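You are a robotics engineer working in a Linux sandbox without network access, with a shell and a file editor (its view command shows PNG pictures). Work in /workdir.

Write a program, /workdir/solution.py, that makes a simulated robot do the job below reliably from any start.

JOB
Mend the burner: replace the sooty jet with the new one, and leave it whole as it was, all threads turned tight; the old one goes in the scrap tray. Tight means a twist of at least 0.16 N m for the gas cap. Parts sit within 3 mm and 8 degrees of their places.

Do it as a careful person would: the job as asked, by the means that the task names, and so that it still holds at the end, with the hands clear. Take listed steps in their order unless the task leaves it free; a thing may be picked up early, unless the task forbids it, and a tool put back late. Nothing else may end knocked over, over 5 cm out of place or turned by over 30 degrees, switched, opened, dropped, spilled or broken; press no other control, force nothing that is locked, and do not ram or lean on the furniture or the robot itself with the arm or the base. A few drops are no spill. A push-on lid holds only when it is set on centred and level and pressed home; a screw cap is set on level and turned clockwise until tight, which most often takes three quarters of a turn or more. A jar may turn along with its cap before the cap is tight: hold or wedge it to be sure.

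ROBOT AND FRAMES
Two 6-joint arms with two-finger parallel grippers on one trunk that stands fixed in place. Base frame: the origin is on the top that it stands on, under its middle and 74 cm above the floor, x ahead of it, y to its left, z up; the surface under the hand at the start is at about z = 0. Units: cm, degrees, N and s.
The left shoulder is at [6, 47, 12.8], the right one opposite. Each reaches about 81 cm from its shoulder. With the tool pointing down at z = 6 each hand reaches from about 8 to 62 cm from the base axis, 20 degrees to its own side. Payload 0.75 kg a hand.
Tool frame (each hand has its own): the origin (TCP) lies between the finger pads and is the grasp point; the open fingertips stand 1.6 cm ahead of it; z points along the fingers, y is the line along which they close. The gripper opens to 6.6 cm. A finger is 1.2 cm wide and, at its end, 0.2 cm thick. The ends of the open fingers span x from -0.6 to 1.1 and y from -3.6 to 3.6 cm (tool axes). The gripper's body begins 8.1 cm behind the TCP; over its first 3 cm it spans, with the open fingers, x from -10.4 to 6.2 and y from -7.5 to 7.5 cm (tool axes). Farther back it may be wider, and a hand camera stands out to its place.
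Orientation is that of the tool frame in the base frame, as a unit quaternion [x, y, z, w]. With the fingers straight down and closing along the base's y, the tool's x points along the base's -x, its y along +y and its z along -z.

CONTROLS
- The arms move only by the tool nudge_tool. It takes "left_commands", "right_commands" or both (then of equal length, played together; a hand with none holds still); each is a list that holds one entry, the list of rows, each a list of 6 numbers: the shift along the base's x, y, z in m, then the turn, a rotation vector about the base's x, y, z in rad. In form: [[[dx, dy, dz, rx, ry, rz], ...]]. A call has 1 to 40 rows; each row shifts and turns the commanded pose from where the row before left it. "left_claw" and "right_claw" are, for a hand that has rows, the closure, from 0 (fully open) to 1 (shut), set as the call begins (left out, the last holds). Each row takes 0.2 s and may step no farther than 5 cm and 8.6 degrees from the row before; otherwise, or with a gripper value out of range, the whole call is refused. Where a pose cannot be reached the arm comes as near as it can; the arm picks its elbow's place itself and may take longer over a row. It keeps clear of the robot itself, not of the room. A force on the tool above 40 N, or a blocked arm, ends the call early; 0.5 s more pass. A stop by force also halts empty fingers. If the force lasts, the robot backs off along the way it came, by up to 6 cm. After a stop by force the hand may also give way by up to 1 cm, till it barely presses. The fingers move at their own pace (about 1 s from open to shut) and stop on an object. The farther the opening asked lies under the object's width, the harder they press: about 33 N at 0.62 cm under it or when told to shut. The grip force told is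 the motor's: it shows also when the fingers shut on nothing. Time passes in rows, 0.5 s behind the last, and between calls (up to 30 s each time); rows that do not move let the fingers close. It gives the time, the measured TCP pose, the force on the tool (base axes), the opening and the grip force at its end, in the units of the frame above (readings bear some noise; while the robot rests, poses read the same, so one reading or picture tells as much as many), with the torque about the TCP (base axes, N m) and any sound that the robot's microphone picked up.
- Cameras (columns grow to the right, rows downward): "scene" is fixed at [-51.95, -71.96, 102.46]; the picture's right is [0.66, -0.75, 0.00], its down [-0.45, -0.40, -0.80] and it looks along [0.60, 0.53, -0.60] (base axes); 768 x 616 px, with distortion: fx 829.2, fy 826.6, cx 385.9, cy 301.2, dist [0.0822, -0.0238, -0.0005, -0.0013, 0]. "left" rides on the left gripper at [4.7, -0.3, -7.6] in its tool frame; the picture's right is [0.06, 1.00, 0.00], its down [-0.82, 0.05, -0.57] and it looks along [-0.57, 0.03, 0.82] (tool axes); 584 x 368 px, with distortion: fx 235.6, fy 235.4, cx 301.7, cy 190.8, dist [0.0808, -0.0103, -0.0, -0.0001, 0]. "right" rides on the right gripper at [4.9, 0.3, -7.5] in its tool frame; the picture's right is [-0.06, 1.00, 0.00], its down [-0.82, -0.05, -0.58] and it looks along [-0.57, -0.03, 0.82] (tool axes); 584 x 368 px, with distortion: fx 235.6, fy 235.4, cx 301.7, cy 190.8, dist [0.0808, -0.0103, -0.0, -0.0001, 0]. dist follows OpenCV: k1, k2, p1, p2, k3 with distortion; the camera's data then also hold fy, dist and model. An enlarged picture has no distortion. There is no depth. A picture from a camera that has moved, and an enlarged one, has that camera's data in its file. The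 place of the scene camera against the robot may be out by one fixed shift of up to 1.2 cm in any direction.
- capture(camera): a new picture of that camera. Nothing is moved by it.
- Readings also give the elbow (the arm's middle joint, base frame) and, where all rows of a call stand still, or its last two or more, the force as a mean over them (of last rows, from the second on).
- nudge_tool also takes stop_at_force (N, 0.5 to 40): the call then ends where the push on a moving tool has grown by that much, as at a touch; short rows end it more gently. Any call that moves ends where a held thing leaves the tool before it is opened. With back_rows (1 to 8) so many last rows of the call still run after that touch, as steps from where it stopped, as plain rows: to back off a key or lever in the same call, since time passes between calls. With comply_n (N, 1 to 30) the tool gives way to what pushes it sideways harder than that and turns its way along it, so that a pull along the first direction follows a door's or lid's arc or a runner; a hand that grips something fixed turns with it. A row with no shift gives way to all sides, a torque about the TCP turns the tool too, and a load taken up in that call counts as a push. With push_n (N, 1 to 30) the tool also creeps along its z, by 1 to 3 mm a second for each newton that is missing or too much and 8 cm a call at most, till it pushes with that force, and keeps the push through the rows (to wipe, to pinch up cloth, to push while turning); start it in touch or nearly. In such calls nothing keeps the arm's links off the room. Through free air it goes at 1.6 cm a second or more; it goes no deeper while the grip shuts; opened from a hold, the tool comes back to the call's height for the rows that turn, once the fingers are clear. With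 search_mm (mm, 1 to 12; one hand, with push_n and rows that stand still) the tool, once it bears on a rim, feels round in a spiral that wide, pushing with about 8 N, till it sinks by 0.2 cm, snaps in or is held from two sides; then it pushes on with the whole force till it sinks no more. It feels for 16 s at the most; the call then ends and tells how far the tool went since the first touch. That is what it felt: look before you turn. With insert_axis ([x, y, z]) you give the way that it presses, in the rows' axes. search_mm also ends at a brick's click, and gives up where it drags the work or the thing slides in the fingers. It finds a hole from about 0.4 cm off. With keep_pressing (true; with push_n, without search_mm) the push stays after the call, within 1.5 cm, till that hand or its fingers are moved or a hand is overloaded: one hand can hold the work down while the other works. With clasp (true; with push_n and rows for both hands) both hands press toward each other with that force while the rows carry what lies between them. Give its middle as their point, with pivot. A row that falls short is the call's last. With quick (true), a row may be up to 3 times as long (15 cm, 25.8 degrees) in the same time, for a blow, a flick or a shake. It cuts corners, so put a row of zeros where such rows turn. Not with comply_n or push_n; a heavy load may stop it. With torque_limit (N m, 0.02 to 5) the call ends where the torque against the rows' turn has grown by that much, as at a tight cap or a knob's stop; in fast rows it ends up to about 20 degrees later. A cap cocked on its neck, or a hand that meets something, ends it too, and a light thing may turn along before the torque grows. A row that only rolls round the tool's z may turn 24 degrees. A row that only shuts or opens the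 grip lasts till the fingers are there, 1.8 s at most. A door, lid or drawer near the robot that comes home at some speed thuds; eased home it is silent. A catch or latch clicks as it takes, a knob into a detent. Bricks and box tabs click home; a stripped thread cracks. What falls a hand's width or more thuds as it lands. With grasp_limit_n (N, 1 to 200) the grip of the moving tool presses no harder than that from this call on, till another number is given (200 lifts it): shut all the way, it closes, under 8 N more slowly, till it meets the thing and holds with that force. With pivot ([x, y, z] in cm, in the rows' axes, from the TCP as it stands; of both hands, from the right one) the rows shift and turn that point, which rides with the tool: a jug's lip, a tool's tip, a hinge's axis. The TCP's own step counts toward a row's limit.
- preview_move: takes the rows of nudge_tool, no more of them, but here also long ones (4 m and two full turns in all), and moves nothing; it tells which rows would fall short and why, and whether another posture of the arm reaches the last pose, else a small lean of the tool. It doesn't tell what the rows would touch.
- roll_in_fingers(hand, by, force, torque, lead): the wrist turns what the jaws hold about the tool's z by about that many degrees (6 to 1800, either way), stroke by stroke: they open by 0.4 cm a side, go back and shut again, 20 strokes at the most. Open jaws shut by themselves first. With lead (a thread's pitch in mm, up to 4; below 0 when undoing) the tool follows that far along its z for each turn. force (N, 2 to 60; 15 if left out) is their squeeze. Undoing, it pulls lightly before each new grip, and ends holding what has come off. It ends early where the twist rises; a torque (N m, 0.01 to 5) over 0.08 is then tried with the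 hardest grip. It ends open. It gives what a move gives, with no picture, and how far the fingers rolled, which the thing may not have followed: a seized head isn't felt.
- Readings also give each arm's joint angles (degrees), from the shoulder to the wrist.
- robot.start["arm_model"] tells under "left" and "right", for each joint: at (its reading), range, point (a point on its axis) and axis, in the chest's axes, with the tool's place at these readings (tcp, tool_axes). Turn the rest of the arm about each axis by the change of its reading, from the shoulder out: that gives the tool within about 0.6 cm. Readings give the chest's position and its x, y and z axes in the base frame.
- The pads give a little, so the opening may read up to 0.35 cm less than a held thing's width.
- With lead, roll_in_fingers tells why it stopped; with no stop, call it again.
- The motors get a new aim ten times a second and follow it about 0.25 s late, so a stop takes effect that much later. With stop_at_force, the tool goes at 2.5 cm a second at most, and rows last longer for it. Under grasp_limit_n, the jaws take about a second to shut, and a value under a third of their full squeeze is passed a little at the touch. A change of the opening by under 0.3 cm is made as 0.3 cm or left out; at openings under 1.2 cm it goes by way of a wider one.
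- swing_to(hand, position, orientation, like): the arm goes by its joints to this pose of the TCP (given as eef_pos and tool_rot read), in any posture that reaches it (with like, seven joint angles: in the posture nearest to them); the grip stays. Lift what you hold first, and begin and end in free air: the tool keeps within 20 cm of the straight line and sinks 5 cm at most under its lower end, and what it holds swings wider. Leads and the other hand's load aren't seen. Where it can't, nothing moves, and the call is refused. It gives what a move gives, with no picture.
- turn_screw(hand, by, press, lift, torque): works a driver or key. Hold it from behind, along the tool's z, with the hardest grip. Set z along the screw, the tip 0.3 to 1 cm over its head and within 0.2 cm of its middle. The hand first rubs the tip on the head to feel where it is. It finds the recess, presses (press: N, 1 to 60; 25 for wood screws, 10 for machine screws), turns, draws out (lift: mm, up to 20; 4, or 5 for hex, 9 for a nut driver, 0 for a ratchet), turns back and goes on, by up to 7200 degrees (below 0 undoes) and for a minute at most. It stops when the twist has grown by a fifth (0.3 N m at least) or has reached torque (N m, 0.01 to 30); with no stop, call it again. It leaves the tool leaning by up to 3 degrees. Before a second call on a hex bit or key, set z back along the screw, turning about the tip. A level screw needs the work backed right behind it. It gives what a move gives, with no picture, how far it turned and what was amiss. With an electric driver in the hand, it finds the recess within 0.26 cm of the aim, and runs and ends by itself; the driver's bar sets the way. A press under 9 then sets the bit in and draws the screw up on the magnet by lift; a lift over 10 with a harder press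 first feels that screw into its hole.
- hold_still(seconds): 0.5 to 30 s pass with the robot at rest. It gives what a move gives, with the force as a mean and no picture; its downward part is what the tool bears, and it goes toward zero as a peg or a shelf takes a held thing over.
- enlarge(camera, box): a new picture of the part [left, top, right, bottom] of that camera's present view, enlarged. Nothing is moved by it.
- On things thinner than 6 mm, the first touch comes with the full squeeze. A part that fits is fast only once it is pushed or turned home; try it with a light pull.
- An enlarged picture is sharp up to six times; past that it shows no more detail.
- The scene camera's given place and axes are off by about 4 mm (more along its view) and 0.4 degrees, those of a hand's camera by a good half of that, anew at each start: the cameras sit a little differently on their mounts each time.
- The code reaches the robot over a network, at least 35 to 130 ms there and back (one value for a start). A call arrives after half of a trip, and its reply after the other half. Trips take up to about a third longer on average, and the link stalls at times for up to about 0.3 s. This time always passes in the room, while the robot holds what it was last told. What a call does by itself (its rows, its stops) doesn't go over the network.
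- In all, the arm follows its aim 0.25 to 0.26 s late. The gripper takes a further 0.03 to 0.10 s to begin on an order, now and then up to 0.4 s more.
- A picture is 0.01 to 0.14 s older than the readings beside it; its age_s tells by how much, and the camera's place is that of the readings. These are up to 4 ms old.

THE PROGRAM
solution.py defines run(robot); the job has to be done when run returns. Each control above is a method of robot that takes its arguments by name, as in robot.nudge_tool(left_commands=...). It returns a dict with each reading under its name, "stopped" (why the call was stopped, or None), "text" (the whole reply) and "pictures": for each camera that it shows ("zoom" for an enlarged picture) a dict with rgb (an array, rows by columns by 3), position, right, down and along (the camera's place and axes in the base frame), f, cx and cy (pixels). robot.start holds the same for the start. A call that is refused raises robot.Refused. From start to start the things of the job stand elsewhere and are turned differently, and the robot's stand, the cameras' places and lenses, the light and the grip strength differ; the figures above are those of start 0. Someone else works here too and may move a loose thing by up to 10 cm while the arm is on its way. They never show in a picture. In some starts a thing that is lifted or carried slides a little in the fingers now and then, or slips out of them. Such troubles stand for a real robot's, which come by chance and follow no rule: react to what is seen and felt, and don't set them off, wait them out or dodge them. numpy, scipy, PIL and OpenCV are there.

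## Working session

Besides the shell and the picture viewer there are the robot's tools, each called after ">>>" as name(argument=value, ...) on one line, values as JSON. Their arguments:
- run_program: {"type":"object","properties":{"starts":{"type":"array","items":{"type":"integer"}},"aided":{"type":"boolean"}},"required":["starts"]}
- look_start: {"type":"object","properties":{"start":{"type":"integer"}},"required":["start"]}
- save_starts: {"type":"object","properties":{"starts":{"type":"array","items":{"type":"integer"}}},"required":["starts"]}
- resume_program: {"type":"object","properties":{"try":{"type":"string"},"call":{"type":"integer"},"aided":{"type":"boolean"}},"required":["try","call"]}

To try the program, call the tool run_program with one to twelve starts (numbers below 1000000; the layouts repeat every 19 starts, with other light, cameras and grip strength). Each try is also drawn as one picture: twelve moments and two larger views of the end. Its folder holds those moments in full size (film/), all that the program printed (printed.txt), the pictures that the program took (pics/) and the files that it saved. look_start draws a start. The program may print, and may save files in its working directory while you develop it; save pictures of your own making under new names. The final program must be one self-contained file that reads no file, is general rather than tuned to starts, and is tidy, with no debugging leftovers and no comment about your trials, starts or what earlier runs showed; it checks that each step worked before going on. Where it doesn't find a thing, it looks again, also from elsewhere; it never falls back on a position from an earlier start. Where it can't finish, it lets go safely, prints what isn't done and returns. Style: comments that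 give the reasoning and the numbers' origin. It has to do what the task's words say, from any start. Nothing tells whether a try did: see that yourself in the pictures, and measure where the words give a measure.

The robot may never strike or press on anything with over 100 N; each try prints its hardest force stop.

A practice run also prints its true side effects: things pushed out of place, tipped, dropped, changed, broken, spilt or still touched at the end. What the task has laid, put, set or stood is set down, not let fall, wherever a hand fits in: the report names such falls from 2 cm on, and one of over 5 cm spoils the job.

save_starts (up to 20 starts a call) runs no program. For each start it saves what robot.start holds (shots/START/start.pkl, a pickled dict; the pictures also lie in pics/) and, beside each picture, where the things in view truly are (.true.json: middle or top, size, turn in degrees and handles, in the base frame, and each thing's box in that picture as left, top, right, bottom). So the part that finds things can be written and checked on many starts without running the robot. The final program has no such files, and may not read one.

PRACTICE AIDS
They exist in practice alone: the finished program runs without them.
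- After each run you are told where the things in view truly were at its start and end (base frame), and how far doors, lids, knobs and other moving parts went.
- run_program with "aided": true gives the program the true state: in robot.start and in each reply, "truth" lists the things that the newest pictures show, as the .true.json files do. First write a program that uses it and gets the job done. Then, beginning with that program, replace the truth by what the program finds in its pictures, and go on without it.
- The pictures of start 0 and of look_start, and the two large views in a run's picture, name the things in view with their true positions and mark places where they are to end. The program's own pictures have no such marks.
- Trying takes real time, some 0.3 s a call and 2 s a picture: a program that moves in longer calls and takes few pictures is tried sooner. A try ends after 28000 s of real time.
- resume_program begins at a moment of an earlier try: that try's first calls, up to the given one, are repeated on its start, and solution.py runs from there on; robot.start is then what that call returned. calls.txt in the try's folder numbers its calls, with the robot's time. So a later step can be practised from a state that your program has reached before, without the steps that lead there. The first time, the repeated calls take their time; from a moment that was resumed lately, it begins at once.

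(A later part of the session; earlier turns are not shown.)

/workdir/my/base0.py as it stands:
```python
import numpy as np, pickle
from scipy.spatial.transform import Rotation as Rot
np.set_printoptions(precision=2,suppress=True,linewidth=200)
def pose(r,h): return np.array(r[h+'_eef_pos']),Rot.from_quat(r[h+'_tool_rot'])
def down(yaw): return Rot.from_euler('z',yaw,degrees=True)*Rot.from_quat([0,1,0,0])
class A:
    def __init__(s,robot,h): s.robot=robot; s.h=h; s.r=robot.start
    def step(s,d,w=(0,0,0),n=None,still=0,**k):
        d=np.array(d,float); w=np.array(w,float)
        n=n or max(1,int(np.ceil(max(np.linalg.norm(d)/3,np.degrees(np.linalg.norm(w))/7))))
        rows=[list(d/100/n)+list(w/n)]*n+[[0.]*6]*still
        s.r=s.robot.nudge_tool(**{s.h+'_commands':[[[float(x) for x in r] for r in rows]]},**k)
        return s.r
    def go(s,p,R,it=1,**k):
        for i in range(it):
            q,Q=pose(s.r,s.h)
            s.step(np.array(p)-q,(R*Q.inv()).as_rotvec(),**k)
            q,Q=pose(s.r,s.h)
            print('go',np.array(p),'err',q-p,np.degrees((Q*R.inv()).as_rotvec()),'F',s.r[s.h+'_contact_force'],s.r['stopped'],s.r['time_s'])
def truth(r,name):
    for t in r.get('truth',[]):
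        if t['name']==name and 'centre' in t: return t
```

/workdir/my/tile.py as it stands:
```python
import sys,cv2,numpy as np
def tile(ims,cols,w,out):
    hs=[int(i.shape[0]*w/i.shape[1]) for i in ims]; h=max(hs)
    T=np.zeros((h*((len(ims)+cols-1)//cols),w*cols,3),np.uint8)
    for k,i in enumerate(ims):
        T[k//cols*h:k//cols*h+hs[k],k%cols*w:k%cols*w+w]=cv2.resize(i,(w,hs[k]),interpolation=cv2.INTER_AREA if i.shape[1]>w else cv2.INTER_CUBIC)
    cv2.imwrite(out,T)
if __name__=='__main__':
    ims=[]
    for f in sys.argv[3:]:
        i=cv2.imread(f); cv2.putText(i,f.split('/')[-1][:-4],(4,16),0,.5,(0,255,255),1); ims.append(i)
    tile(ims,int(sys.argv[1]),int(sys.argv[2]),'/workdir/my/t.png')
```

View /workdir/my/t.png

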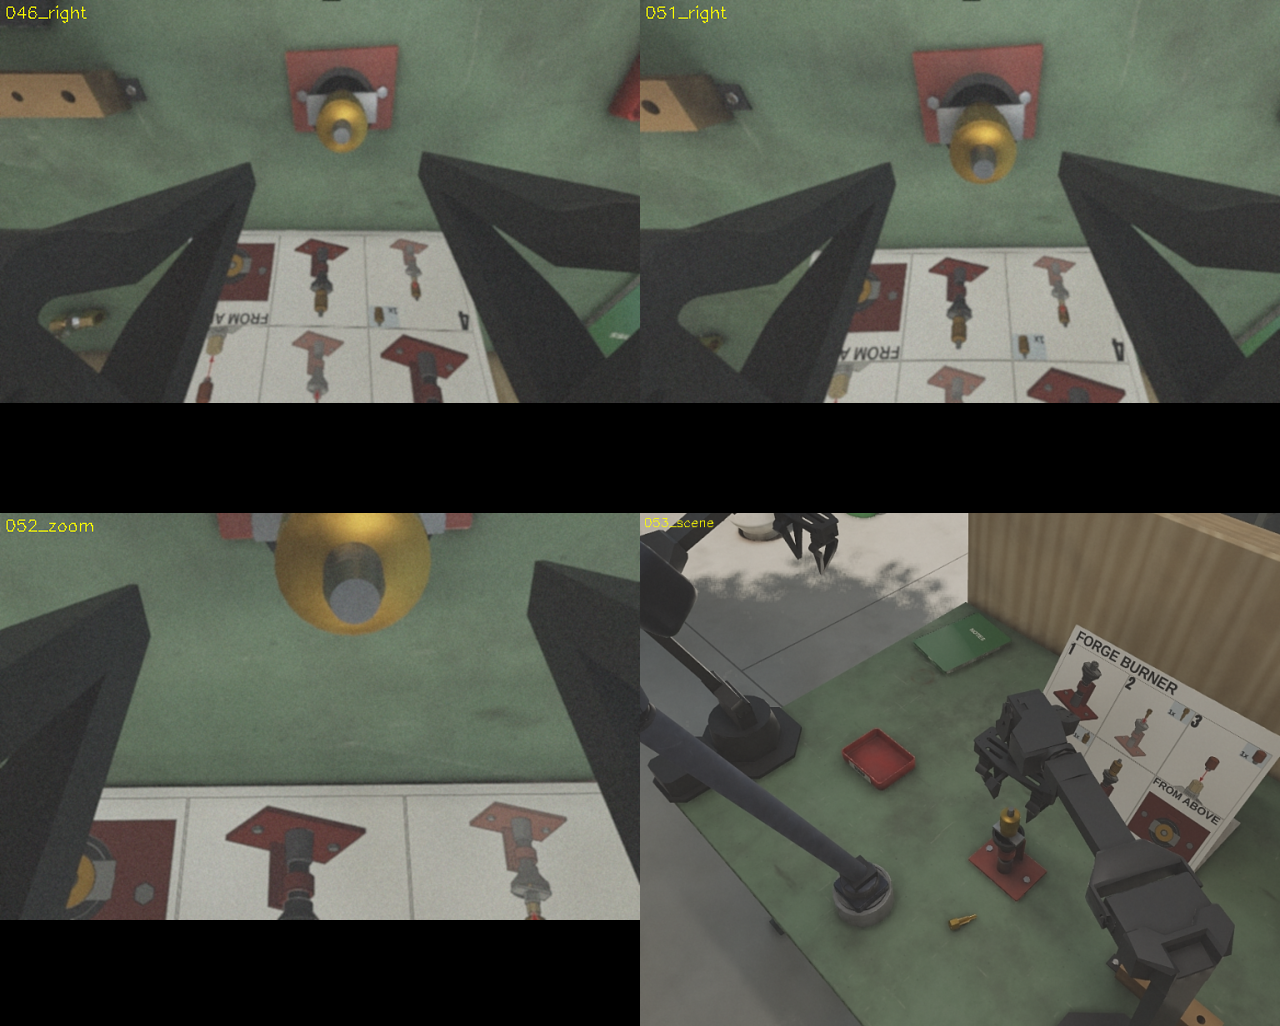

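```bash
cd /workdir; cat > my/cam.py <<'E'
import json,cv2,numpy as np
np.set_printoptions(precision=2,suppress=True,linewidth=200)
def load(f):
    f=f[:-4] if f.endswith('.png') else f
    c=json.load(open(f+'.json')); c={k:(np.array(v) if isinstance(v,list) else v) for k,v in c.items()}
    c['rgb']=cv2.imread(f+'.png')[:,:,::-1].copy(); return c
def proj(c,P):
    P=np.atleast_2d(P)-c['position']; z=P@c['along']; x=P@c['right']/z; y=P@c['down']/z
    if 'dist' in c:
        k1,k2,p1,p2,k3=c['dist']; r2=x*x+y*y; s=1+k1*r2+k2*r2*r2+k3*r2**3
        x,y=x*s+2*p1*x*y+p2*(r2+2*x*x),y*s+p1*(r2+2*y*y)+2*p2*x*y
    return np.c_[x*c['f']+c['cx'],y*c.get('fy',c['f'])+c['cy']]
def ray(c,uv):
    uv=np.atleast_2d(np.array(uv,float))
    K=np.array([[c['f'],0,c['cx']],[0,c.get('fy',c['f']),c['cy']],[0,0,1]])
    n=cv2.undistortPoints(uv[:,None],K,np.array(c.get('dist',np.zeros(5)),float))[:,0]
    return n[:,:1]*c['right']+n[:,1:]*c['down']+c['along']
def onz(c,uv,z):
    d=ray(c,uv); return c['position']+d*((z-c['position'][2])/d[:,2:])
E
python3 -c "
import sys; sys.path.insert(0,'my')
from cam import *
d='runs/004_start12/pics/'
c=load(d+'052_zoom'); print(proj(c,[22,-13,18.8]), onz(c,[[356/640*584,(600-513)/640*584]],18.8))
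c=load(d+'046_right'); print(proj(c,[22,-13,18.8]), onz(c,[[342/640*584,(134)/640*584]],18.8))
print(onz(c,np.array([[285,51],[398,45],[393,130],[292,134],[302,97],[382,93]])/640*584,.5))
d='runs/003_start1/pics/'
c=load(d+'008_zoom'); print(onz(c,np.array([[139,326],[339,490],[478,380]])*1.2,.5),onz(c,np.array([[232,283],[387,406]])*1.2,.9),onz(c,np.array([[311,36]])*1.2,18.8))
c=load(d+'011_zoom'); print(onz(c,(np.array([[852,690],[759,782],[884,796],[1050,928],[860,790],[908,802],[1030,922],[1071,934]])-[640,512])*1.2,4))
print(onz(c,(np.array([[736,872]])-[640,512])*1.2,0))
"

```

```text
[[293.13  82.55]] [[ 21.97 -12.38  18.8 ]]
[[300.21 122.51]] [[ 22.02 -12.28  18.8 ]]
[[ 19.08 -17.89   0.5 ]
 [ 19.25  -6.07   0.5 ]
 [ 27.95  -5.77   0.5 ]
 [ 27.79 -18.46   0.5 ]
 [ 23.56 -16.66   0.5 ]
 [ 23.65  -7.4    0.5 ]]
[[22.95  7.75  0.5 ]
 [23.09 -4.2   0.5 ]
 [31.51 -4.09  0.5 ]] [[27.36  6.6   0.9 ]
 [27.4  -2.7   0.9 ]] [[26.72  2.   18.8 ]]
[[ 28.78 -23.8    4.  ]
 [ 24.68 -23.85   4.  ]
 [ 26.75 -26.3    4.  ]
 [ 26.73 -31.37   4.  ]
 [ 26.43 -25.77   4.  ]
 [ 27.07 -26.82   4.  ]
 [ 26.5  -30.93   4.  ]
 [ 26.98 -31.82   4.  ]]
[[ 24.55 -23.93   0.  ]]
```

```bash
cd /workdir; python3 -c "
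import sys; sys.path.insert(0,'my')
from cam import *
from scipy.optimize import least_squares
from scipy.spatial.transform import Rotation as Rot
d='runs/004_start12/pics/'
c=load(d+'051_right')
uv=(np.array([[912,52],[1043,43],[933,103],[1032,97],[983,169],[1036,138],[925,143]])-[640,0])/640*584
B=np.array([22,-13,0.])
P=np.array([[-4.25,-6,.5],[-4.25,6,.5],[0,-4.65,.9],[0,4.65,.9],[0,0,18.8],[4.25,6,.5],[4.25,-6,.5]])
def f(x): return (proj(c,Rot.from_rotvec(x[3:]).apply(P-[0,0,16])+[0,0,16]+B+x[:3])-uv).ravel()
r=least_squares(f,np.zeros(6)); print(r.x[:3],np.degrees(r.x[3:]),r.fun)
"

```

```text
[0.11 0.64 0.14] [ 1.38 -4.24 -0.24] [ 0.4  -0.42  2.   -0.7  -0.03 -0.45 -4.5  -0.05  0.07 -0.    0.47  0.74  1.45  1.23]
```

```bash
cd /workdir; cat >> my/base0.py <<'E'
def proj(c,P):
    P=np.atleast_2d(P)-c['position']; z=P@c['along']; x=P@c['right']/z; y=P@c['down']/z
    if 'dist' in c:
        k1,k2,p1,p2,k3=c['dist']; r2=x*x+y*y; s=1+k1*r2+k2*r2*r2+k3*r2**3
        x,y=x*s+2*p1*x*y+p2*(r2+2*x*x),y*s+p1*(r2+2*y*y)+2*p2*x*y
    return np.c_[x*c['f']+c['cx'],y*c.get('fy',c['f'])+c['cy']]
def szoom(robot,P,half):
    c=robot.start['pictures']['scene']; u,v=proj(c,P)[0]; h=half*c['f']/np.linalg.norm(np.array(P)-c['position'])
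    return robot.enlarge(camera='scene',box=[int(u-h*1.25),int(v-h),int(u+h*1.25),int(v+h)])
def show(r):
    print('\n'.join(l for l in r['text'].split('\n') if not l.startswith(('left','chest'))))
E
cat my/base0.py > solution.py; cat >> solution.py <<'E'
def run(robot):
    a=A(robot,'right')
    T=Rot.from_rotvec(np.radians([1.38,-4.24,0])); o=np.array([22.11,-12.36,16.14])
    at=lambda z:o+T.apply([0,0,z-16])
    szoom(robot,[22,-13,9],11); szoom(robot,[22,-13,15],5)
    a.go(at(24),T*down(0),it=2)
    robot.capture(camera='right')
    a.go(at(16.0),T*down(0),it=2)
    robot.capture(camera='right')
    szoom(robot,[22,-13,16],7)
    for i in range(3):
        a.r=robot.roll_in_fingers(hand='right',by=-900,force=25,lead=-1.5)
        show(a.r)
        szoom(robot,[22,-13,16],7)
        if a.r['right_opening']<3.3: break
    a.step(T.apply([0,0,6]),stop_at_force=25); show(a.r)
    print(szoom(robot,[22,-13,17],9)['truth'])
    robot.capture(camera='right')
    robot.enlarge(camera='right',box=[200,60,400,220])
    a.step([0,-12,0]); 
    print(szoom(robot,[22,-13,14],5)['truth'])
E
```

```text
(no output)
```

>>> run_program(starts=[12], aided=true)

```text
start 12: the program ran to its end; ended at 55 s after 17 calls; force stops 0; side effects: gas cap is still touched; picture: runs/005_start12/film.png
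truly, at the start (base frame, cm): new jet middle [9.3, -15.1, 0.6], turned 160.0 degrees; gas cap middle [22.0, -13.0, 15.8], turned -90.0 degrees; scrap tray top [22.0, 23.0, 0.4], turned -90.0 degrees; leaflet middle [52.6, -16.8, 13.3], turned -91.0 degrees; scrap tray middle [22.0, 23.0, 1.4], turned -90.0 degrees
truly, at the end (base frame, cm): new jet middle [9.3, -15.1, 0.6], turned 160.0 degrees; gas cap middle [22.0, -13.0, 15.9], turned 110.0 degrees; scrap tray top [22.0, 23.0, 0.4], turned -90.0 degrees; leaflet middle [52.6, -16.8, 13.3], turned -91.0 degrees; scrap tray middle [22.0, 23.0, 1.4], turned -90.0 degrees
err [-0.14 -0.06  0.48] [ 0.68 -0.12  0.14] F [2.8, 2.4, 7.4] None 2.1
go [ 21.52 -12.55  24.12] err [-0.1  -0.02  0.02] [ 0.22 -0.35  0.23] F [1.9, 2.7, 8.0] None 2.9
go [ 22.11 -12.36  16.14] err [-0.16  0.06  0.21] [-0.23 -0.   -0.01] F [0.4, 2.9, 6.9] None 4.3
go [ 22.11 -12.36  16.14] err [ 0.09  0.02 -0.13] [-0.22 -0.11 -0.35] F [0.4, 2.8, 7.9] None 5.1
time_s: 51.5
right_eef_pos: [21.65, -12.92, 15.95]
right_tool_rot: [0.847, 0.53, 0.037, 0.022]
right_contact_force: [5.1, 5.5, 2.4]
right_ft_torque: [0.13, 0.45, 0.02]
right_opening: 3.15
right_finger_force: 23.2
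right_joint angles: [67.7, 2.9, 0.0, 99.8, -4.7, 75.3, -175.3]
right_elbow: [8.79, -40.11, 42.5]
fingers rolled: -223.0
strokes: 5
stopped: the arm has no room for the strokes
time_s: 53.2
right_eef_pos: [21.55, -13.12, 16.2]
right_tool_rot: [0.847, 0.53, 0.033, 0.026]
right_contact_force: [0.8, 1.8, 8.9]
right_ft_torque: [-0.31, 0.33, -0.03]
right_opening: 3.09
right_finger_force: 31.1
right_joint angles: [67.8, 2.9, 0.0, 99.3, -4.7, 76.5, -175.4]
right_elbow: [8.79, -40.11, 42.5]
right joints allow a turn about the tool's z of: [350.0, 0.0]
stopped in row 1 (right hand): the force on the tool changed by as much as was asked; the commanded pose now lies on the row's line, as far along as the tool got
[{'name': 'new jet', 'centre': [9.3, -15.1, 0.6], 'size': [1.6, 1.8, 5.0], 'yaw': 160.0, 'tilt': 81, 'foot_top_z': [-0.5, 1.8]}, {'name': 'gas cap', 'centre': [22.0, -13.0, 15.9], 'size': [3.2, 3.2, 6.1], 'yaw': 110.0, 'tilt': 0, 'foot_top_z': [12.8, 18.9]}, {'name': 'scrap tray', 'top': [22.0, 23.0, 0.4], 'size': [12.4, 9.4], 'yaw': -90.0}, {'name': 'leaflet', 'centre': [52.6, -16.8, 13.3], 'size': [42.0, 19.3, 26.5], 'yaw': -91.0, 'tilt': 0, 'foot_top_z': [0.0, 26.5]}, {'name': 'scrap tray', 'centre': [22.0, 23.0, 1.4], 'size': [13.0, 10.0, 2.8], 'yaw': -90.0, 'tilt': 0, 'foot_top_z': [0.0, 2.8]}]
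[{'name': 'new jet', 'centre': [9.3, -15.1, 0.6], 'size': [1.6, 1.8, 5.0], 'yaw': 160.0, 'tilt': 81, 'foot_top_z': [-0.5, 1.8]}, {'name': 'gas cap', 'centre': [22.0, -13.0, 15.9], 'size': [3.2, 3.2, 6.1], 'yaw': 110.0, 'tilt': 0, 'foot_top_z': [12.8, 18.9]}, {'name': 'scrap tray', 'top': [22.0, 23.0, 0.4], 'size': [12.4, 9.4], 'yaw': -90.0}, {'name': 'leaflet', 'centre': [52.6, -16.8, 13.3], 'size': [42.0, 19.3, 26.5], 'yaw': -91.0, 'tilt': 0, 'foot_top_z': [0.0, 26.5]}, {'name': 'scrap tray', 'centre': [22.0, 23.0, 1.4], 'size': [13.0, 10.0, 2.8], 'yaw': -90.0, 'tilt': 0, 'foot_top_z': [0.0, 2.8]}]
```

```bash
cd /workdir; d=$(ls -d runs/* | tail -1); head -70 $d/printed.txt; python3 my/tile.py 4 480 $(ls $d/pics/*.png | grep -v 000_)
```

```text
go [ 21.52 -12.55  24.12] err [-0.14 -0.06  0.48] [ 0.68 -0.12  0.14] F [2.8, 2.4, 7.4] None 2.1
go [ 21.52 -12.55  24.12] err [-0.1  -0.02  0.02] [ 0.22 -0.35  0.23] F [1.9, 2.7, 8.0] None 2.9
go [ 22.11 -12.36  16.14] err [-0.16  0.06  0.21] [-0.23 -0.   -0.01] F [0.4, 2.9, 6.9] None 4.3
go [ 22.11 -12.36  16.14] err [ 0.09  0.02 -0.13] [-0.22 -0.11 -0.35] F [0.4, 2.8, 7.9] None 5.1
time_s: 51.5
right_eef_pos: [21.65, -12.92, 15.95]
right_tool_rot: [0.847, 0.53, 0.037, 0.022]
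right_contact_force: [5.1, 5.5, 2.4]
right_ft_torque: [0.13, 0.45, 0.02]
right_opening: 3.15
right_finger_force: 23.2
right_joint angles: [67.7, 2.9, 0.0, 99.8, -4.7, 75.3, -175.3]
right_elbow: [8.79, -40.11, 42.5]
fingers rolled: -223.0
strokes: 5
stopped: the arm has no room for the strokes
time_s: 53.2
right_eef_pos: [21.55, -13.12, 16.2]
right_tool_rot: [0.847, 0.53, 0.033, 0.026]
right_contact_force: [0.8, 1.8, 8.9]
right_ft_torque: [-0.31, 0.33, -0.03]
right_opening: 3.09
right_finger_force: 31.1
right_joint angles: [67.8, 2.9, 0.0, 99.3, -4.7, 76.5, -175.4]
right_elbow: [8.79, -40.11, 42.5]
right joints allow a turn about the tool's z of: [350.0, 0.0]
stopped in row 1 (right hand): the force on the tool changed by as much as was asked; the commanded pose now lies on the row's line, as far along as the tool got
[{'name': 'new jet', 'centre': [9.3, -15.1, 0.6], 'size': [1.6, 1.8, 5.0], 'yaw': 160.0, 'tilt': 81, 'foot_top_z': [-0.5, 1.8]}, {'name': 'gas cap', 'centre': [22.0, -13.0, 15.9], 'size': [3.2, 3.2, 6.1], 'yaw': 110.0, 'tilt': 0, 'foot_top_z': [12.8, 18.9]}, {'name': 'scrap tray', 'top': [22.0, 23.0, 0.4], 'size': [12.4, 9.4], 'yaw': -90.0}, {'name': 'leaflet', 'centre': [52.6, -16.8, 13.3], 'size': [42.0, 19.3, 26.5], 'yaw': -91.0, 'tilt': 0, 'foot_top_z': [0.0, 26.5]}, {'name': 'scrap tray', 'centre': [22.0, 23.0, 1.4], 'size': [13.0, 10.0, 2.8], 'yaw': -90.0, 'tilt': 0, 'foot_top_z': [0.0, 2.8]}]
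[{'name': 'new jet', 'centre': [9.3, -15.1, 0.6], 'size': [1.6, 1.8, 5.0], 'yaw': 160.0, 'tilt': 81, 'foot_top_z': [-0.5, 1.8]}, {'name': 'gas cap', 'centre': [22.0, -13.0, 15.9], 'size': [3.2, 3.2, 6.1], 'yaw': 110.0, 'tilt': 0, 'foot_top_z': [12.8, 18.9]}, {'name': 'scrap tray', 'top': [22.0, 23.0, 0.4], 'size': [12.4, 9.4], 'yaw': -90.0}, {'name': 'leaflet', 'centre': [52.6, -16.8, 13.3], 'size': [42.0, 19.3, 26.5], 'yaw': -91.0, 'tilt': 0, 'foot_top_z': [0.0, 26.5]}, {'name': 'scrap tray', 'centre': [22.0, 23.0, 1.4], 'size': [13.0, 10.0, 2.8], 'yaw': -90.0, 'tilt': 0, 'foot_top_z': [0.0, 2.8]}]
```

View /workdir/my/t.png

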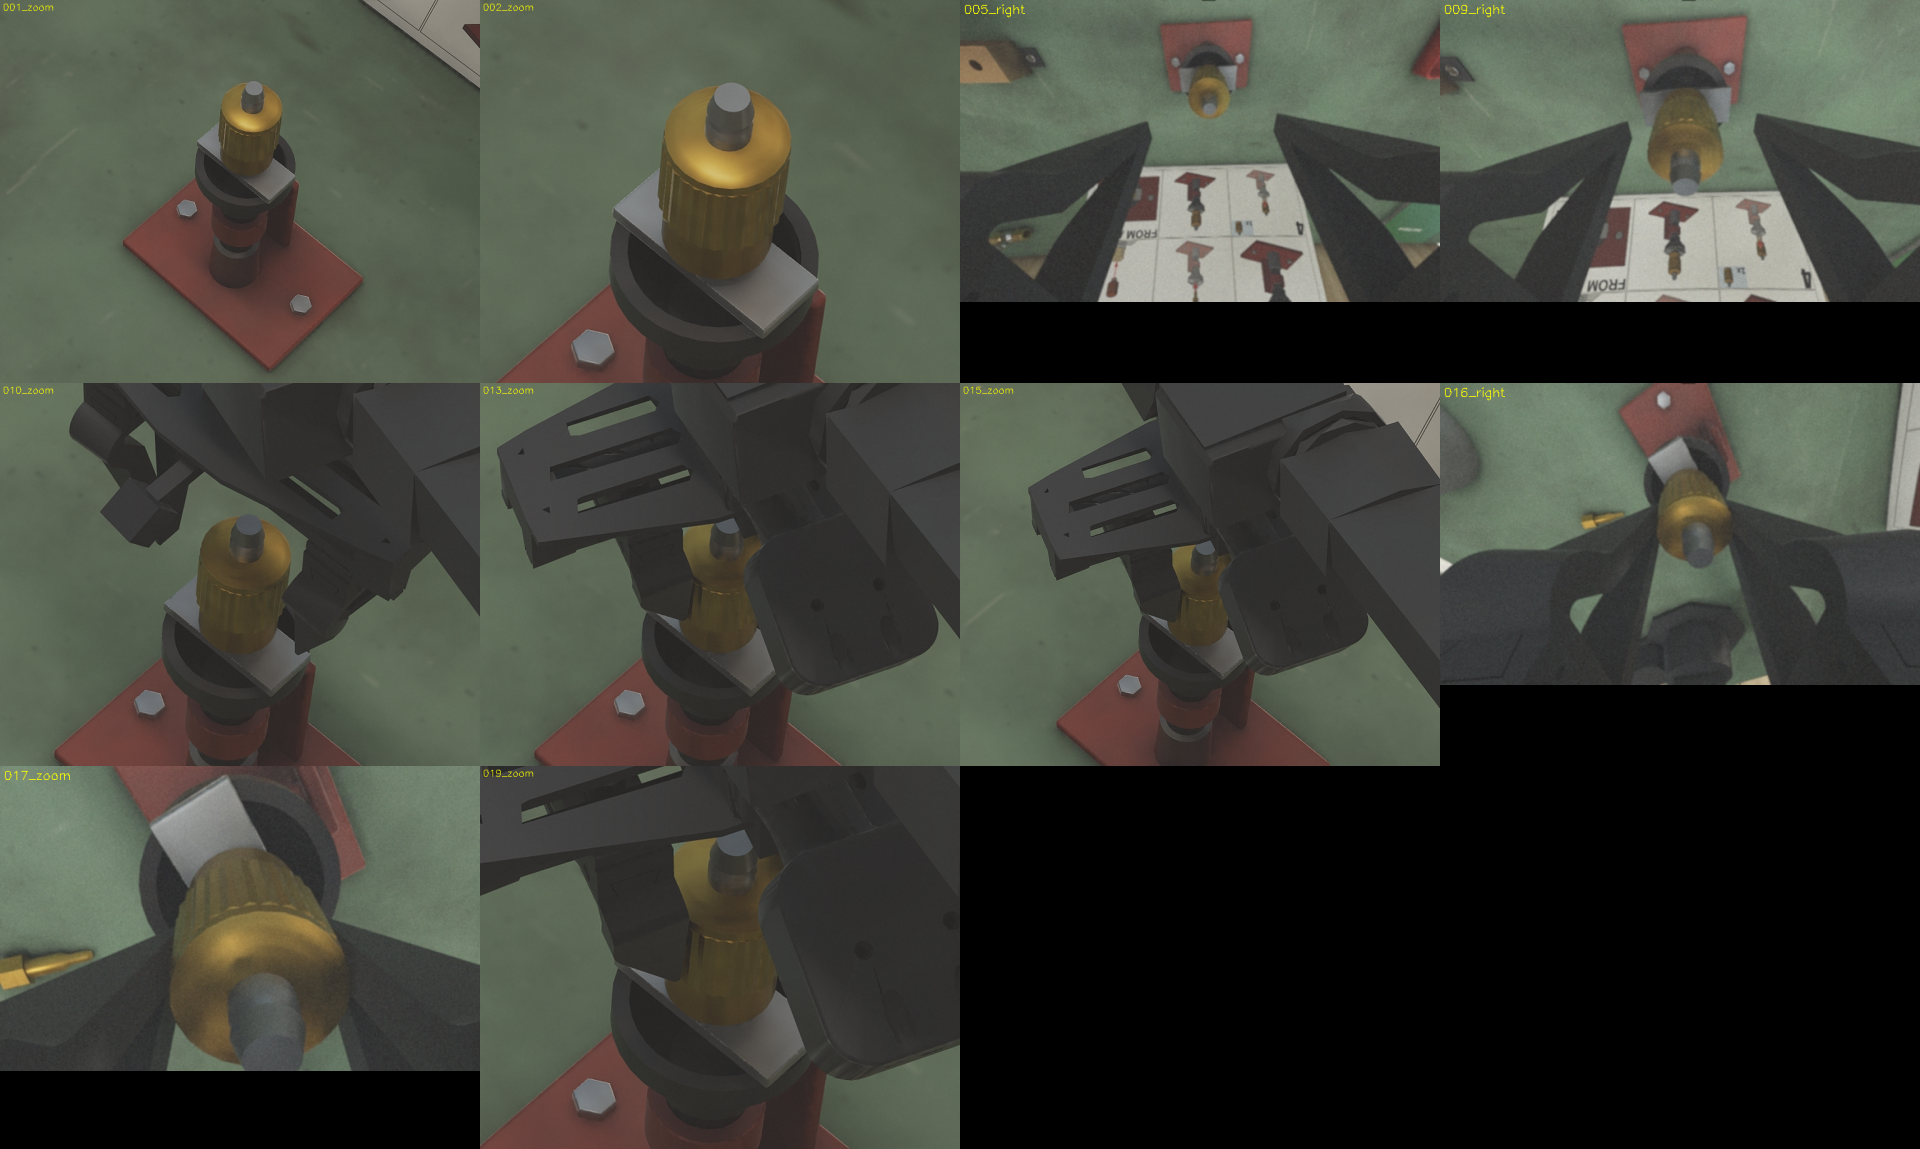

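```bash
cd /workdir; cat my/base0.py > solution.py; cat >> solution.py <<'E'
def run(robot):
    a=A(robot,'right')
    T=Rot.from_rotvec(np.radians([1.38,-4.24,0])); o=np.array([22.11,-12.36,16.14])
    at=lambda z:o+T.apply([0,0,z-16])
    up=T.apply([0,0,1])
    def roll(deg,lead=0,**k):
        n=int(np.ceil(abs(deg)/(8 if lead else 20)))
        a.step(up*lead*deg/360,up*np.radians(deg),n=n,**k)
        print('roll',deg,a.r['time_s'],pose(a.r,'right')[0],a.r['right_joint angles'],a.r['right_contact_force'],a.r['right_ft_torque'],a.r['right_opening'],a.r['stopped'])
    def grip(c,**k):
        a.step([0,0,0],right_claw=c,**k); print('grip',c,a.r['time_s'],a.r['right_opening'],a.r['right_finger_force'],a.r['right_contact_force'])
    a.go(at(22),T*down(0),it=2)
    roll(-90); robot.capture(camera='right')
    for i in range(3):
        roll(105); robot.capture(camera='right')
    roll(-315)
    a.go(at(16.0),T*down(-90),it=1)
    for i in range(3):
        grip(1,grasp_limit_n=30)
        for k in range(4):
            roll(80,lead=.2)
            print([t for t in szoom(robot,[22,-13,16],7)['truth'] if t['name']=='gas cap']) if k%2 else None
        a.step(up*.5); show(a.r)
        print([t for t in szoom(robot,[22,-13,16],7)['truth'] if t['name']=='gas cap'])
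        a.step(-up*.5)
        grip(.3)
        roll(-320)
E
```

```text
(no output)
```

>>> run_program(starts=[12], aided=true)

```text
start 12: the program ran to its end; ended at 72 s after 48 calls; force stops 2, the hardest at 40 N; side effects: gas cap is still touched; picture: runs/006_start12/film.png
truly, at the start (base frame, cm): new jet middle [9.3, -15.1, 0.6], turned 160.0 degrees; gas cap middle [22.0, -13.0, 15.8], turned -90.0 degrees; scrap tray top [22.0, 23.0, 0.4], turned -90.0 degrees; leaflet middle [52.6, -16.8, 13.3], turned -91.0 degrees; scrap tray middle [22.0, 23.0, 1.4], turned -90.0 degrees
truly, at the end (base frame, cm): new jet middle [9.3, -15.1, 0.6], turned 160.0 degrees; gas cap middle [22.0, -13.0, 16.1], turned -64.0 degrees; scrap tray top [22.0, 23.0, 0.4], turned -90.0 degrees; leaflet middle [52.6, -16.8, 13.3], turned -91.0 degrees; scrap tray middle [22.0, 23.0, 1.4], turned -90.0 degrees
right_eef_pos: [22.38, -11.98, 16.04]
right_tool_rot: [0.909, 0.414, 0.042, 0.008]
right_contact_force: [1.1, -2.2, -19.9]
right_ft_torque: [1.1, -0.06, -0.04]
right_opening: 2.83
right_finger_force: 33.2
right_joint angles: [66.9, 4.5, 0.0, 97.7, -4.0, 74.9, -161.1]
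right_elbow: [9.3, -39.38, 42.19]
right joints allow a turn about the tool's z of: [330.0, -10.0]
[{'name': 'gas cap', 'centre': [22.0, -13.0, 16.0], 'size': [3.2, 3.2, 6.1], 'yaw': 167.0, 'tilt': 0, 'foot_top_z': [13.0, 19.1]}]
grip 0.3 50.7 4.63 0.0 [-0.1, 2.5, 0.3]
roll -320 54.5 [ 22.29 -12.16  15.88] [66.7, 4.5, 0.0, 97.9, -3.6, 75.2, 157.6] [4.9, 8.5, 3.7] [-0.14, 0.16, -0.05] 4.63 None
grip 1 55.7 2.98 32.8 [2.3, 9.9, 0.0]
roll 80 58.4 [ 20.99 -12.47  15.7 ] [67.2, 4.4, 0.0, 98.2, -1.2, 77.1, 78.0] [-13.3, -11.2, -0.4] [0.75, -0.39, -0.21] 2.79 None
roll 80 61.4 [ 21.55 -13.47  15.73] [66.6, 4.5, 0.0, 98.1, -2.8, 79.2, -2.1] [1.7, 5.0, 4.5] [-0.23, 0.07, 0.04] 2.81 stopped in row 10 (right hand): the force on the tool passed its limit at 40 N (the readings are from after the stop); the commanded pose is now the measured one
[{'name': 'gas cap', 'centre': [22.0, -13.0, 16.1], 'size': [3.2, 3.2, 6.1], 'yaw': -48.0, 'tilt': 0, 'foot_top_z': [13.0, 19.2]}]
roll 80 64.1 [ 22.63 -13.15  15.88] [67.8, 3.9, 0.0, 99.0, -7.8, 76.1, -77.3] [17.1, 23.6, 8.2] [-0.49, 0.52, -0.29] 2.77 None
roll 80 65.8 [ 22.82 -12.66  15.92] [68.0, 2.8, 0.0, 100.4, -8.3, 72.7, -107.0] [-1.9, -8.4, -3.2] [0.34, -0.15, 0.07] 2.76 stopped in row 6 (right hand): the force on the tool passed its limit at 40 N (the readings are from after the stop); the commanded pose is now the measured one
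[{'name': 'gas cap', 'centre': [22.0, -13.0, 16.1], 'size': [3.2, 3.2, 6.1], 'yaw': 58.0, 'tilt': 0, 'foot_top_z': [13.1, 19.2]}]
time_s: 66.7
right_eef_pos: [22.82, -12.67, 15.93]
right_tool_rot: [0.997, -0.028, 0.077, -0.008]
right_contact_force: [-1.9, -10.8, -10.7]
right_ft_torque: [0.66, -0.27, 0.1]
right_opening: 2.74
right_finger_force: 33.2
right_joint angles: [68.0, 3.0, 0.0, 100.1, -8.3, 73.1, -106.7]
right_elbow: [8.8, -39.99, 42.5]
right joints allow a turn about the tool's z of: [280.0, -60.0]
stops so far: 2, the hardest at 40 N
[{'name': 'gas cap', 'centre': [22.0, -13.0, 16.1], 'size': [3.2, 3.2, 6.1], 'yaw': 57.0, 'tilt': 0, 'foot_top_z': [13.1, 19.2]}]
grip 0.3 68.7 4.64 0.0 [0.6, 1.6, 0.9]
roll -320 72.3 [ 22.74 -12.53  15.29] [64.6, 2.4, 0.0, 101.8, -1.1, 70.0, 174.9] [5.1, 15.2, 3.2] [-0.36, 0.28, 0.02] 4.68 None
```

```bash
cd /workdir; d=$(ls -d runs/* | tail -1); grep -v -e elbow -e allow -e tool_rot -e time_s $d/printed.txt | cut -c1-200; python3 my/tile.py 5 384 $(ls $d/pics/*.png | grep -v 000_)
```

```text
go [ 21.67 -12.5   22.12] err [-0.11 -0.08  0.55] [ 0.57 -0.12  0.02] F [2.9, 2.4, 7.2] None 1.8
go [ 21.67 -12.5   22.12] err [-0.1  -0.06 -0.05] [ 0.11 -0.23  0.12] F [1.9, 2.7, 7.8] None 2.6
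roll -90 4.2 [ 21.53 -12.78  21.7 ] [67.6, 2.0, 0.0, 89.9, -3.7, 86.4, 157.1] [-5.5, -12.5, -8.6] [0.39, -0.11, 0.04] 6.6 None
roll 105 6.2 [ 21.59 -12.48  21.62] [67.6, 2.0, 0.0, 90.0, -3.7, 85.5, 53.2] [0.4, 1.3, 3.0] [-0.02, -0.08, 0.02] 6.6 None
roll 105 8.1 [ 21.52 -12.54  21.55] [67.3, 2.0, 0.0, 90.1, -3.0, 85.6, -52.2] [0.0, 2.0, 2.0] [-0.04, -0.06, -0.02] 6.6 None
roll 105 10.1 [ 21.59 -12.76  21.58] [67.3, 2.2, 0.0, 89.8, -3.3, 86.4, -157.0] [-5.4, -12.4, -7.9] [0.34, -0.09, -0.03] 6.6 None
roll -315 14.0 [ 21.53 -12.7   21.43] [67.6, 2.2, 0.0, 90.1, -3.7, 86.1, 156.9] [-7.4, -12.3, -9.2] [0.37, -0.18, 0.03] 6.6 None
go [ 22.11 -12.36  16.14] err [-0.01  0.08  0.8 ] [ 0.5  -0.21 -0.39] F [1.3, 3.3, 5.4] None 15.1
grip 1 16.7 3.06 33.2 [-1.2, 1.4, 7.0]
roll 80 19.4 [ 21.12 -12.52  16.65] [67.1, 3.1, 0.0, 98.1, -1.5, 76.9, 78.4] [-14.5, -15.6, 3.3] [0.51, -0.25, -0.15] 2.95 None
roll 80 22.0 [ 21.65 -13.24  16.6 ] [66.6, 3.6, 0.0, 97.6, -2.7, 79.0, -1.5] [-15.0, -29.7, 2.0] [0.45, 0.21, -0.05] 2.96 None
[{'name': 'gas cap', 'centre': [22.0, -13.0, 15.8], 'size': [3.2, 3.2, 6.1], 'yaw': 63.0, 'tilt': 0, 'foot_top_z': [12.8, 18.9]}]
roll 80 24.8 [ 22.4  -12.93  16.63] [66.7, 3.8, 0.0, 97.3, -4.7, 77.8, -81.0] [0.2, -6.6, 8.9] [-0.51, 0.32, -0.04] 2.94 None
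roll 80 27.4 [ 22.27 -12.11  16.6 ] [67.0, 3.8, 0.0, 97.4, -3.9, 75.7, -160.7] [3.5, 8.1, 9.6] [-0.15, 0.36, -0.08] 2.92 None
[{'name': 'gas cap', 'centre': [22.0, -13.0, 15.9], 'size': [3.2, 3.2, 6.1], 'yaw': -135.0, 'tilt': 0, 'foot_top_z': [12.8, 19.0]}]
right_eef_pos: [22.27, -12.11, 16.6]
right_contact_force: [-0.5, -4.3, -9.2]
right_ft_torque: [0.89, 0.0, -0.04]
right_opening: 2.92
right_finger_force: 33.1
right_joint angles: [67.0, 3.8, 0.0, 97.4, -3.9, 75.7, -160.9]
[{'name': 'gas cap', 'centre': [22.0, -13.0, 15.9], 'size': [3.2, 3.2, 6.1], 'yaw': -135.0, 'tilt': 0, 'foot_top_z': [12.8, 19.0]}]
grip 0.3 31.2 4.63 0.2 [-0.8, 2.8, 0.8]
roll -320 35.0 [ 22.3  -12.24  15.93] [66.6, 4.4, 0.0, 97.9, -3.5, 75.3, 157.5] [3.5, 5.7, 0.8] [0.06, 0.12, 0.02] 4.63 None
grip 1 36.2 2.99 33.0 [0.9, 11.5, 3.6]
roll 80 38.9 [ 21.13 -12.5   15.81] [67.0, 4.3, 0.0, 98.2, -1.3, 77.0, 78.2] [-10.7, -8.9, 0.5] [0.73, -0.12, -0.22] 2.87 None
roll 80 41.5 [ 21.61 -13.34  15.83] [66.5, 4.4, 0.0, 98.0, -2.7, 78.9, -1.9] [-16.2, -32.6, -1.6] [0.47, -0.11, -0.04] 2.87 None
[{'name': 'gas cap', 'centre': [22.0, -13.0, 16.0], 'size': [3.2, 3.2, 6.1], 'yaw': 11.0, 'tilt': 0, 'foot_top_z': [12.9, 19.0]}]
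roll 80 44.3 [ 22.53 -13.03  15.95] [66.5, 4.5, 0.0, 97.8, -4.8, 77.3, -81.0] [-1.8, -13.1, -1.4] [-0.15, 0.02, -0.09] 2.85 None
roll 80 46.9 [ 22.39 -11.99  16.03] [66.9, 4.5, 0.0, 97.7, -4.1, 74.8, -160.7] [7.8, 14.9, 3.2] [0.04, 0.59, -0.09] 2.83 None
[{'name': 'gas cap', 'centre': [22.0, -13.0, 16.0], 'size': [3.2, 3.2, 6.1], 'yaw': 167.0, 'tilt': 0, 'foot_top_z': [13.0, 19.1]}]
right_eef_pos: [22.38, -11.98, 16.04]
right_contact_force: [1.1, -2.2, -19.9]
right_ft_torque: [1.1, -0.06, -0.04]
right_opening: 2.83
right_finger_force: 33.2
right_joint angles: [66.9, 4.5, 0.0, 97.7, -4.0, 74.9, -161.1]
[{'name': 'gas cap', 'centre': [22.0, -13.0, 16.0], 'size': [3.2, 3.2, 6.1], 'yaw': 167.0, 'tilt': 0, 'foot_top_z': [13.0, 19.1]}]
grip 0.3 50.7 4.63 0.0 [-0.1, 2.5, 0.3]
roll -320 54.5 [ 22.29 -12.16  15.88] [66.7, 4.5, 0.0, 97.9, -3.6, 75.2, 157.6] [4.9, 8.5, 3.7] [-0.14, 0.16, -0.05] 4.63 None
grip 1 55.7 2.98 32.8 [2.3, 9.9, 0.0]
roll 80 58.4 [ 20.99 -12.47  15.7 ] [67.2, 4.4, 0.0, 98.2, -1.2, 77.1, 78.0] [-13.3, -11.2, -0.4] [0.75, -0.39, -0.21] 2.79 None
roll 80 61.4 [ 21.55 -13.47  15.73] [66.6, 4.5, 0.0, 98.1, -2.8, 79.2, -2.1] [1.7, 5.0, 4.5] [-0.23, 0.07, 0.04] 2.81 stopped in row 10 (right hand): the force on the tool passed its limit at 40 N (th
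[{'name': 'gas cap', 'centre': [22.0, -13.0, 16.1], 'size': [3.2, 3.2, 6.1], 'yaw': -48.0, 'tilt': 0, 'foot_top_z': [13.0, 19.2]}]
roll 80 64.1 [ 22.63 -13.15  15.88] [67.8, 3.9, 0.0, 99.0, -7.8, 76.1, -77.3] [17.1, 23.6, 8.2] [-0.49, 0.52, -0.29] 2.77 None
roll 80 65.8 [ 22.82 -12.66  15.92] [68.0, 2.8, 0.0, 100.4, -8.3, 72.7, -107.0] [-1.9, -8.4, -3.2] [0.34, -0.15, 0.07] 2.76 stopped in row 6 (right hand): the force on the tool passed its limit at 40 
[{'name': 'gas cap', 'centre': [22.0, -13.0, 16.1], 'size': [3.2, 3.2, 6.1], 'yaw': 58.0, 'tilt': 0, 'foot_top_z': [13.1, 19.2]}]
right_eef_pos: [22.82, -12.67, 15.93]
right_contact_force: [-1.9, -10.8, -10.7]
right_ft_torque: [0.66, -0.27, 0.1]
right_opening: 2.74
right_finger_force: 33.2
right_joint angles: [68.0, 3.0, 0.0, 100.1, -8.3, 73.1, -106.7]
stops so far: 2, the hardest at 40 N
[{'name': 'gas cap', 'centre': [22.0, -13.0, 16.1], 'size': [3.2, 3.2, 6.1], 'yaw': 57.0, 'tilt': 0, 'foot_top_z': [13.1, 19.2]}]
grip 0.3 68.7 4.64 0.0 [0.6, 1.6, 0.9]
roll -320 72.3 [ 22.74 -12.53  15.29] [64.6, 2.4, 0.0, 101.8, -1.1, 70.0, 174.9] [5.1, 15.2, 3.2] [-0.36, 0.28, 0.02] 4.68 None
```

View /workdir/my/t.png

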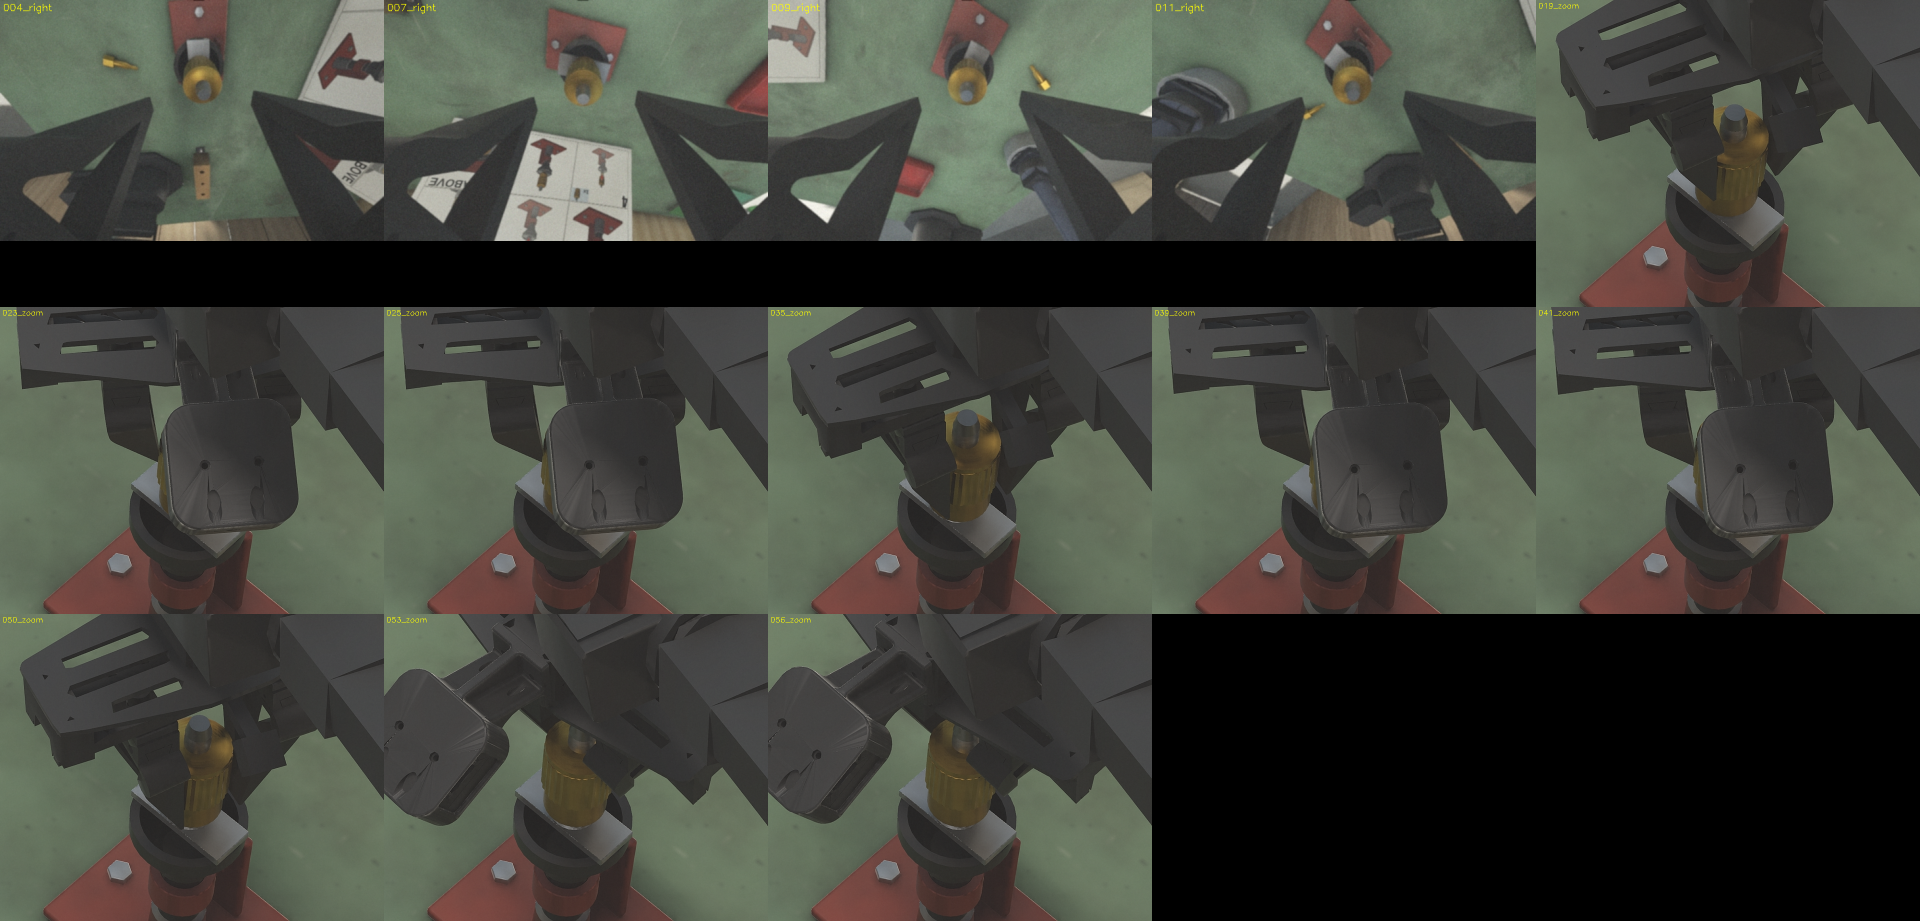

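```bash
cd /workdir; cat my/base0.py > solution.py; cat >> solution.py <<'E'
def run(robot):
    a=A(robot,'right')
    T=Rot.from_rotvec(np.radians([1.38,-4.24,0])); o=np.array([21.75,-12.68,16.14])
    at=lambda z:o+T.apply([0,0,z-16])
    up=T.apply([0,0,1])
    def roll(deg,lead=0,**k):
        n=int(np.ceil(abs(deg)/(8 if lead else 20)))
        a.step(up*lead*deg/360,up*np.radians(deg),n=n,**k)
        print('roll',deg,a.r['time_s'],pose(a.r,'right')[0],a.r['right_joint angles'],a.r['right_contact_force'],a.r['right_ft_torque'],a.r['right_opening'],a.r['stopped'])
    def grip(c,**k):
        a.step([0,0,0],right_claw=c,**k); print('grip',c,a.r['time_s'],a.r['right_opening'],a.r['right_finger_force'],a.r['right_contact_force'])
    a.go(at(22),T*down(0),it=2)
    roll(-90)
    a.go(at(16.0),T*down(-90),it=2)
    for i in range(7):
        grip(1,grasp_limit_n=30)
        z=pose(a.r,'right')[0][2]
        for k in range(4):
            roll(80,lead=.15)
        a.step(up*.7); dz=pose(a.r,'right')[0][2]-z; print('pull',dz,a.r['right_contact_force'])
        t=[t for t in szoom(robot,[22,-13,16],7)['truth'] if t['name']=='gas cap']; print(t)
        if i>=2 and dz>.35 and a.r['right_contact_force'][2]>-15 and t and t[0]['centre'][2]>16.6: break
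        a.step(-up*.7)
        grip(.3)
        roll(-320)
    a.step(up*5,n=10); print(a.r['right_contact_force'],a.r['stopped'])
    roll(-230)
    robot.capture(camera='right')
    robot.enlarge(camera='right',box=[200,60,400,220])
    print(szoom(robot,[22,-13,17],9)['truth'])
    a.step([0,-15,0]); 
    print(szoom(robot,[22,-13,14],4)['truth'])
E
```

```text
(no output)
```

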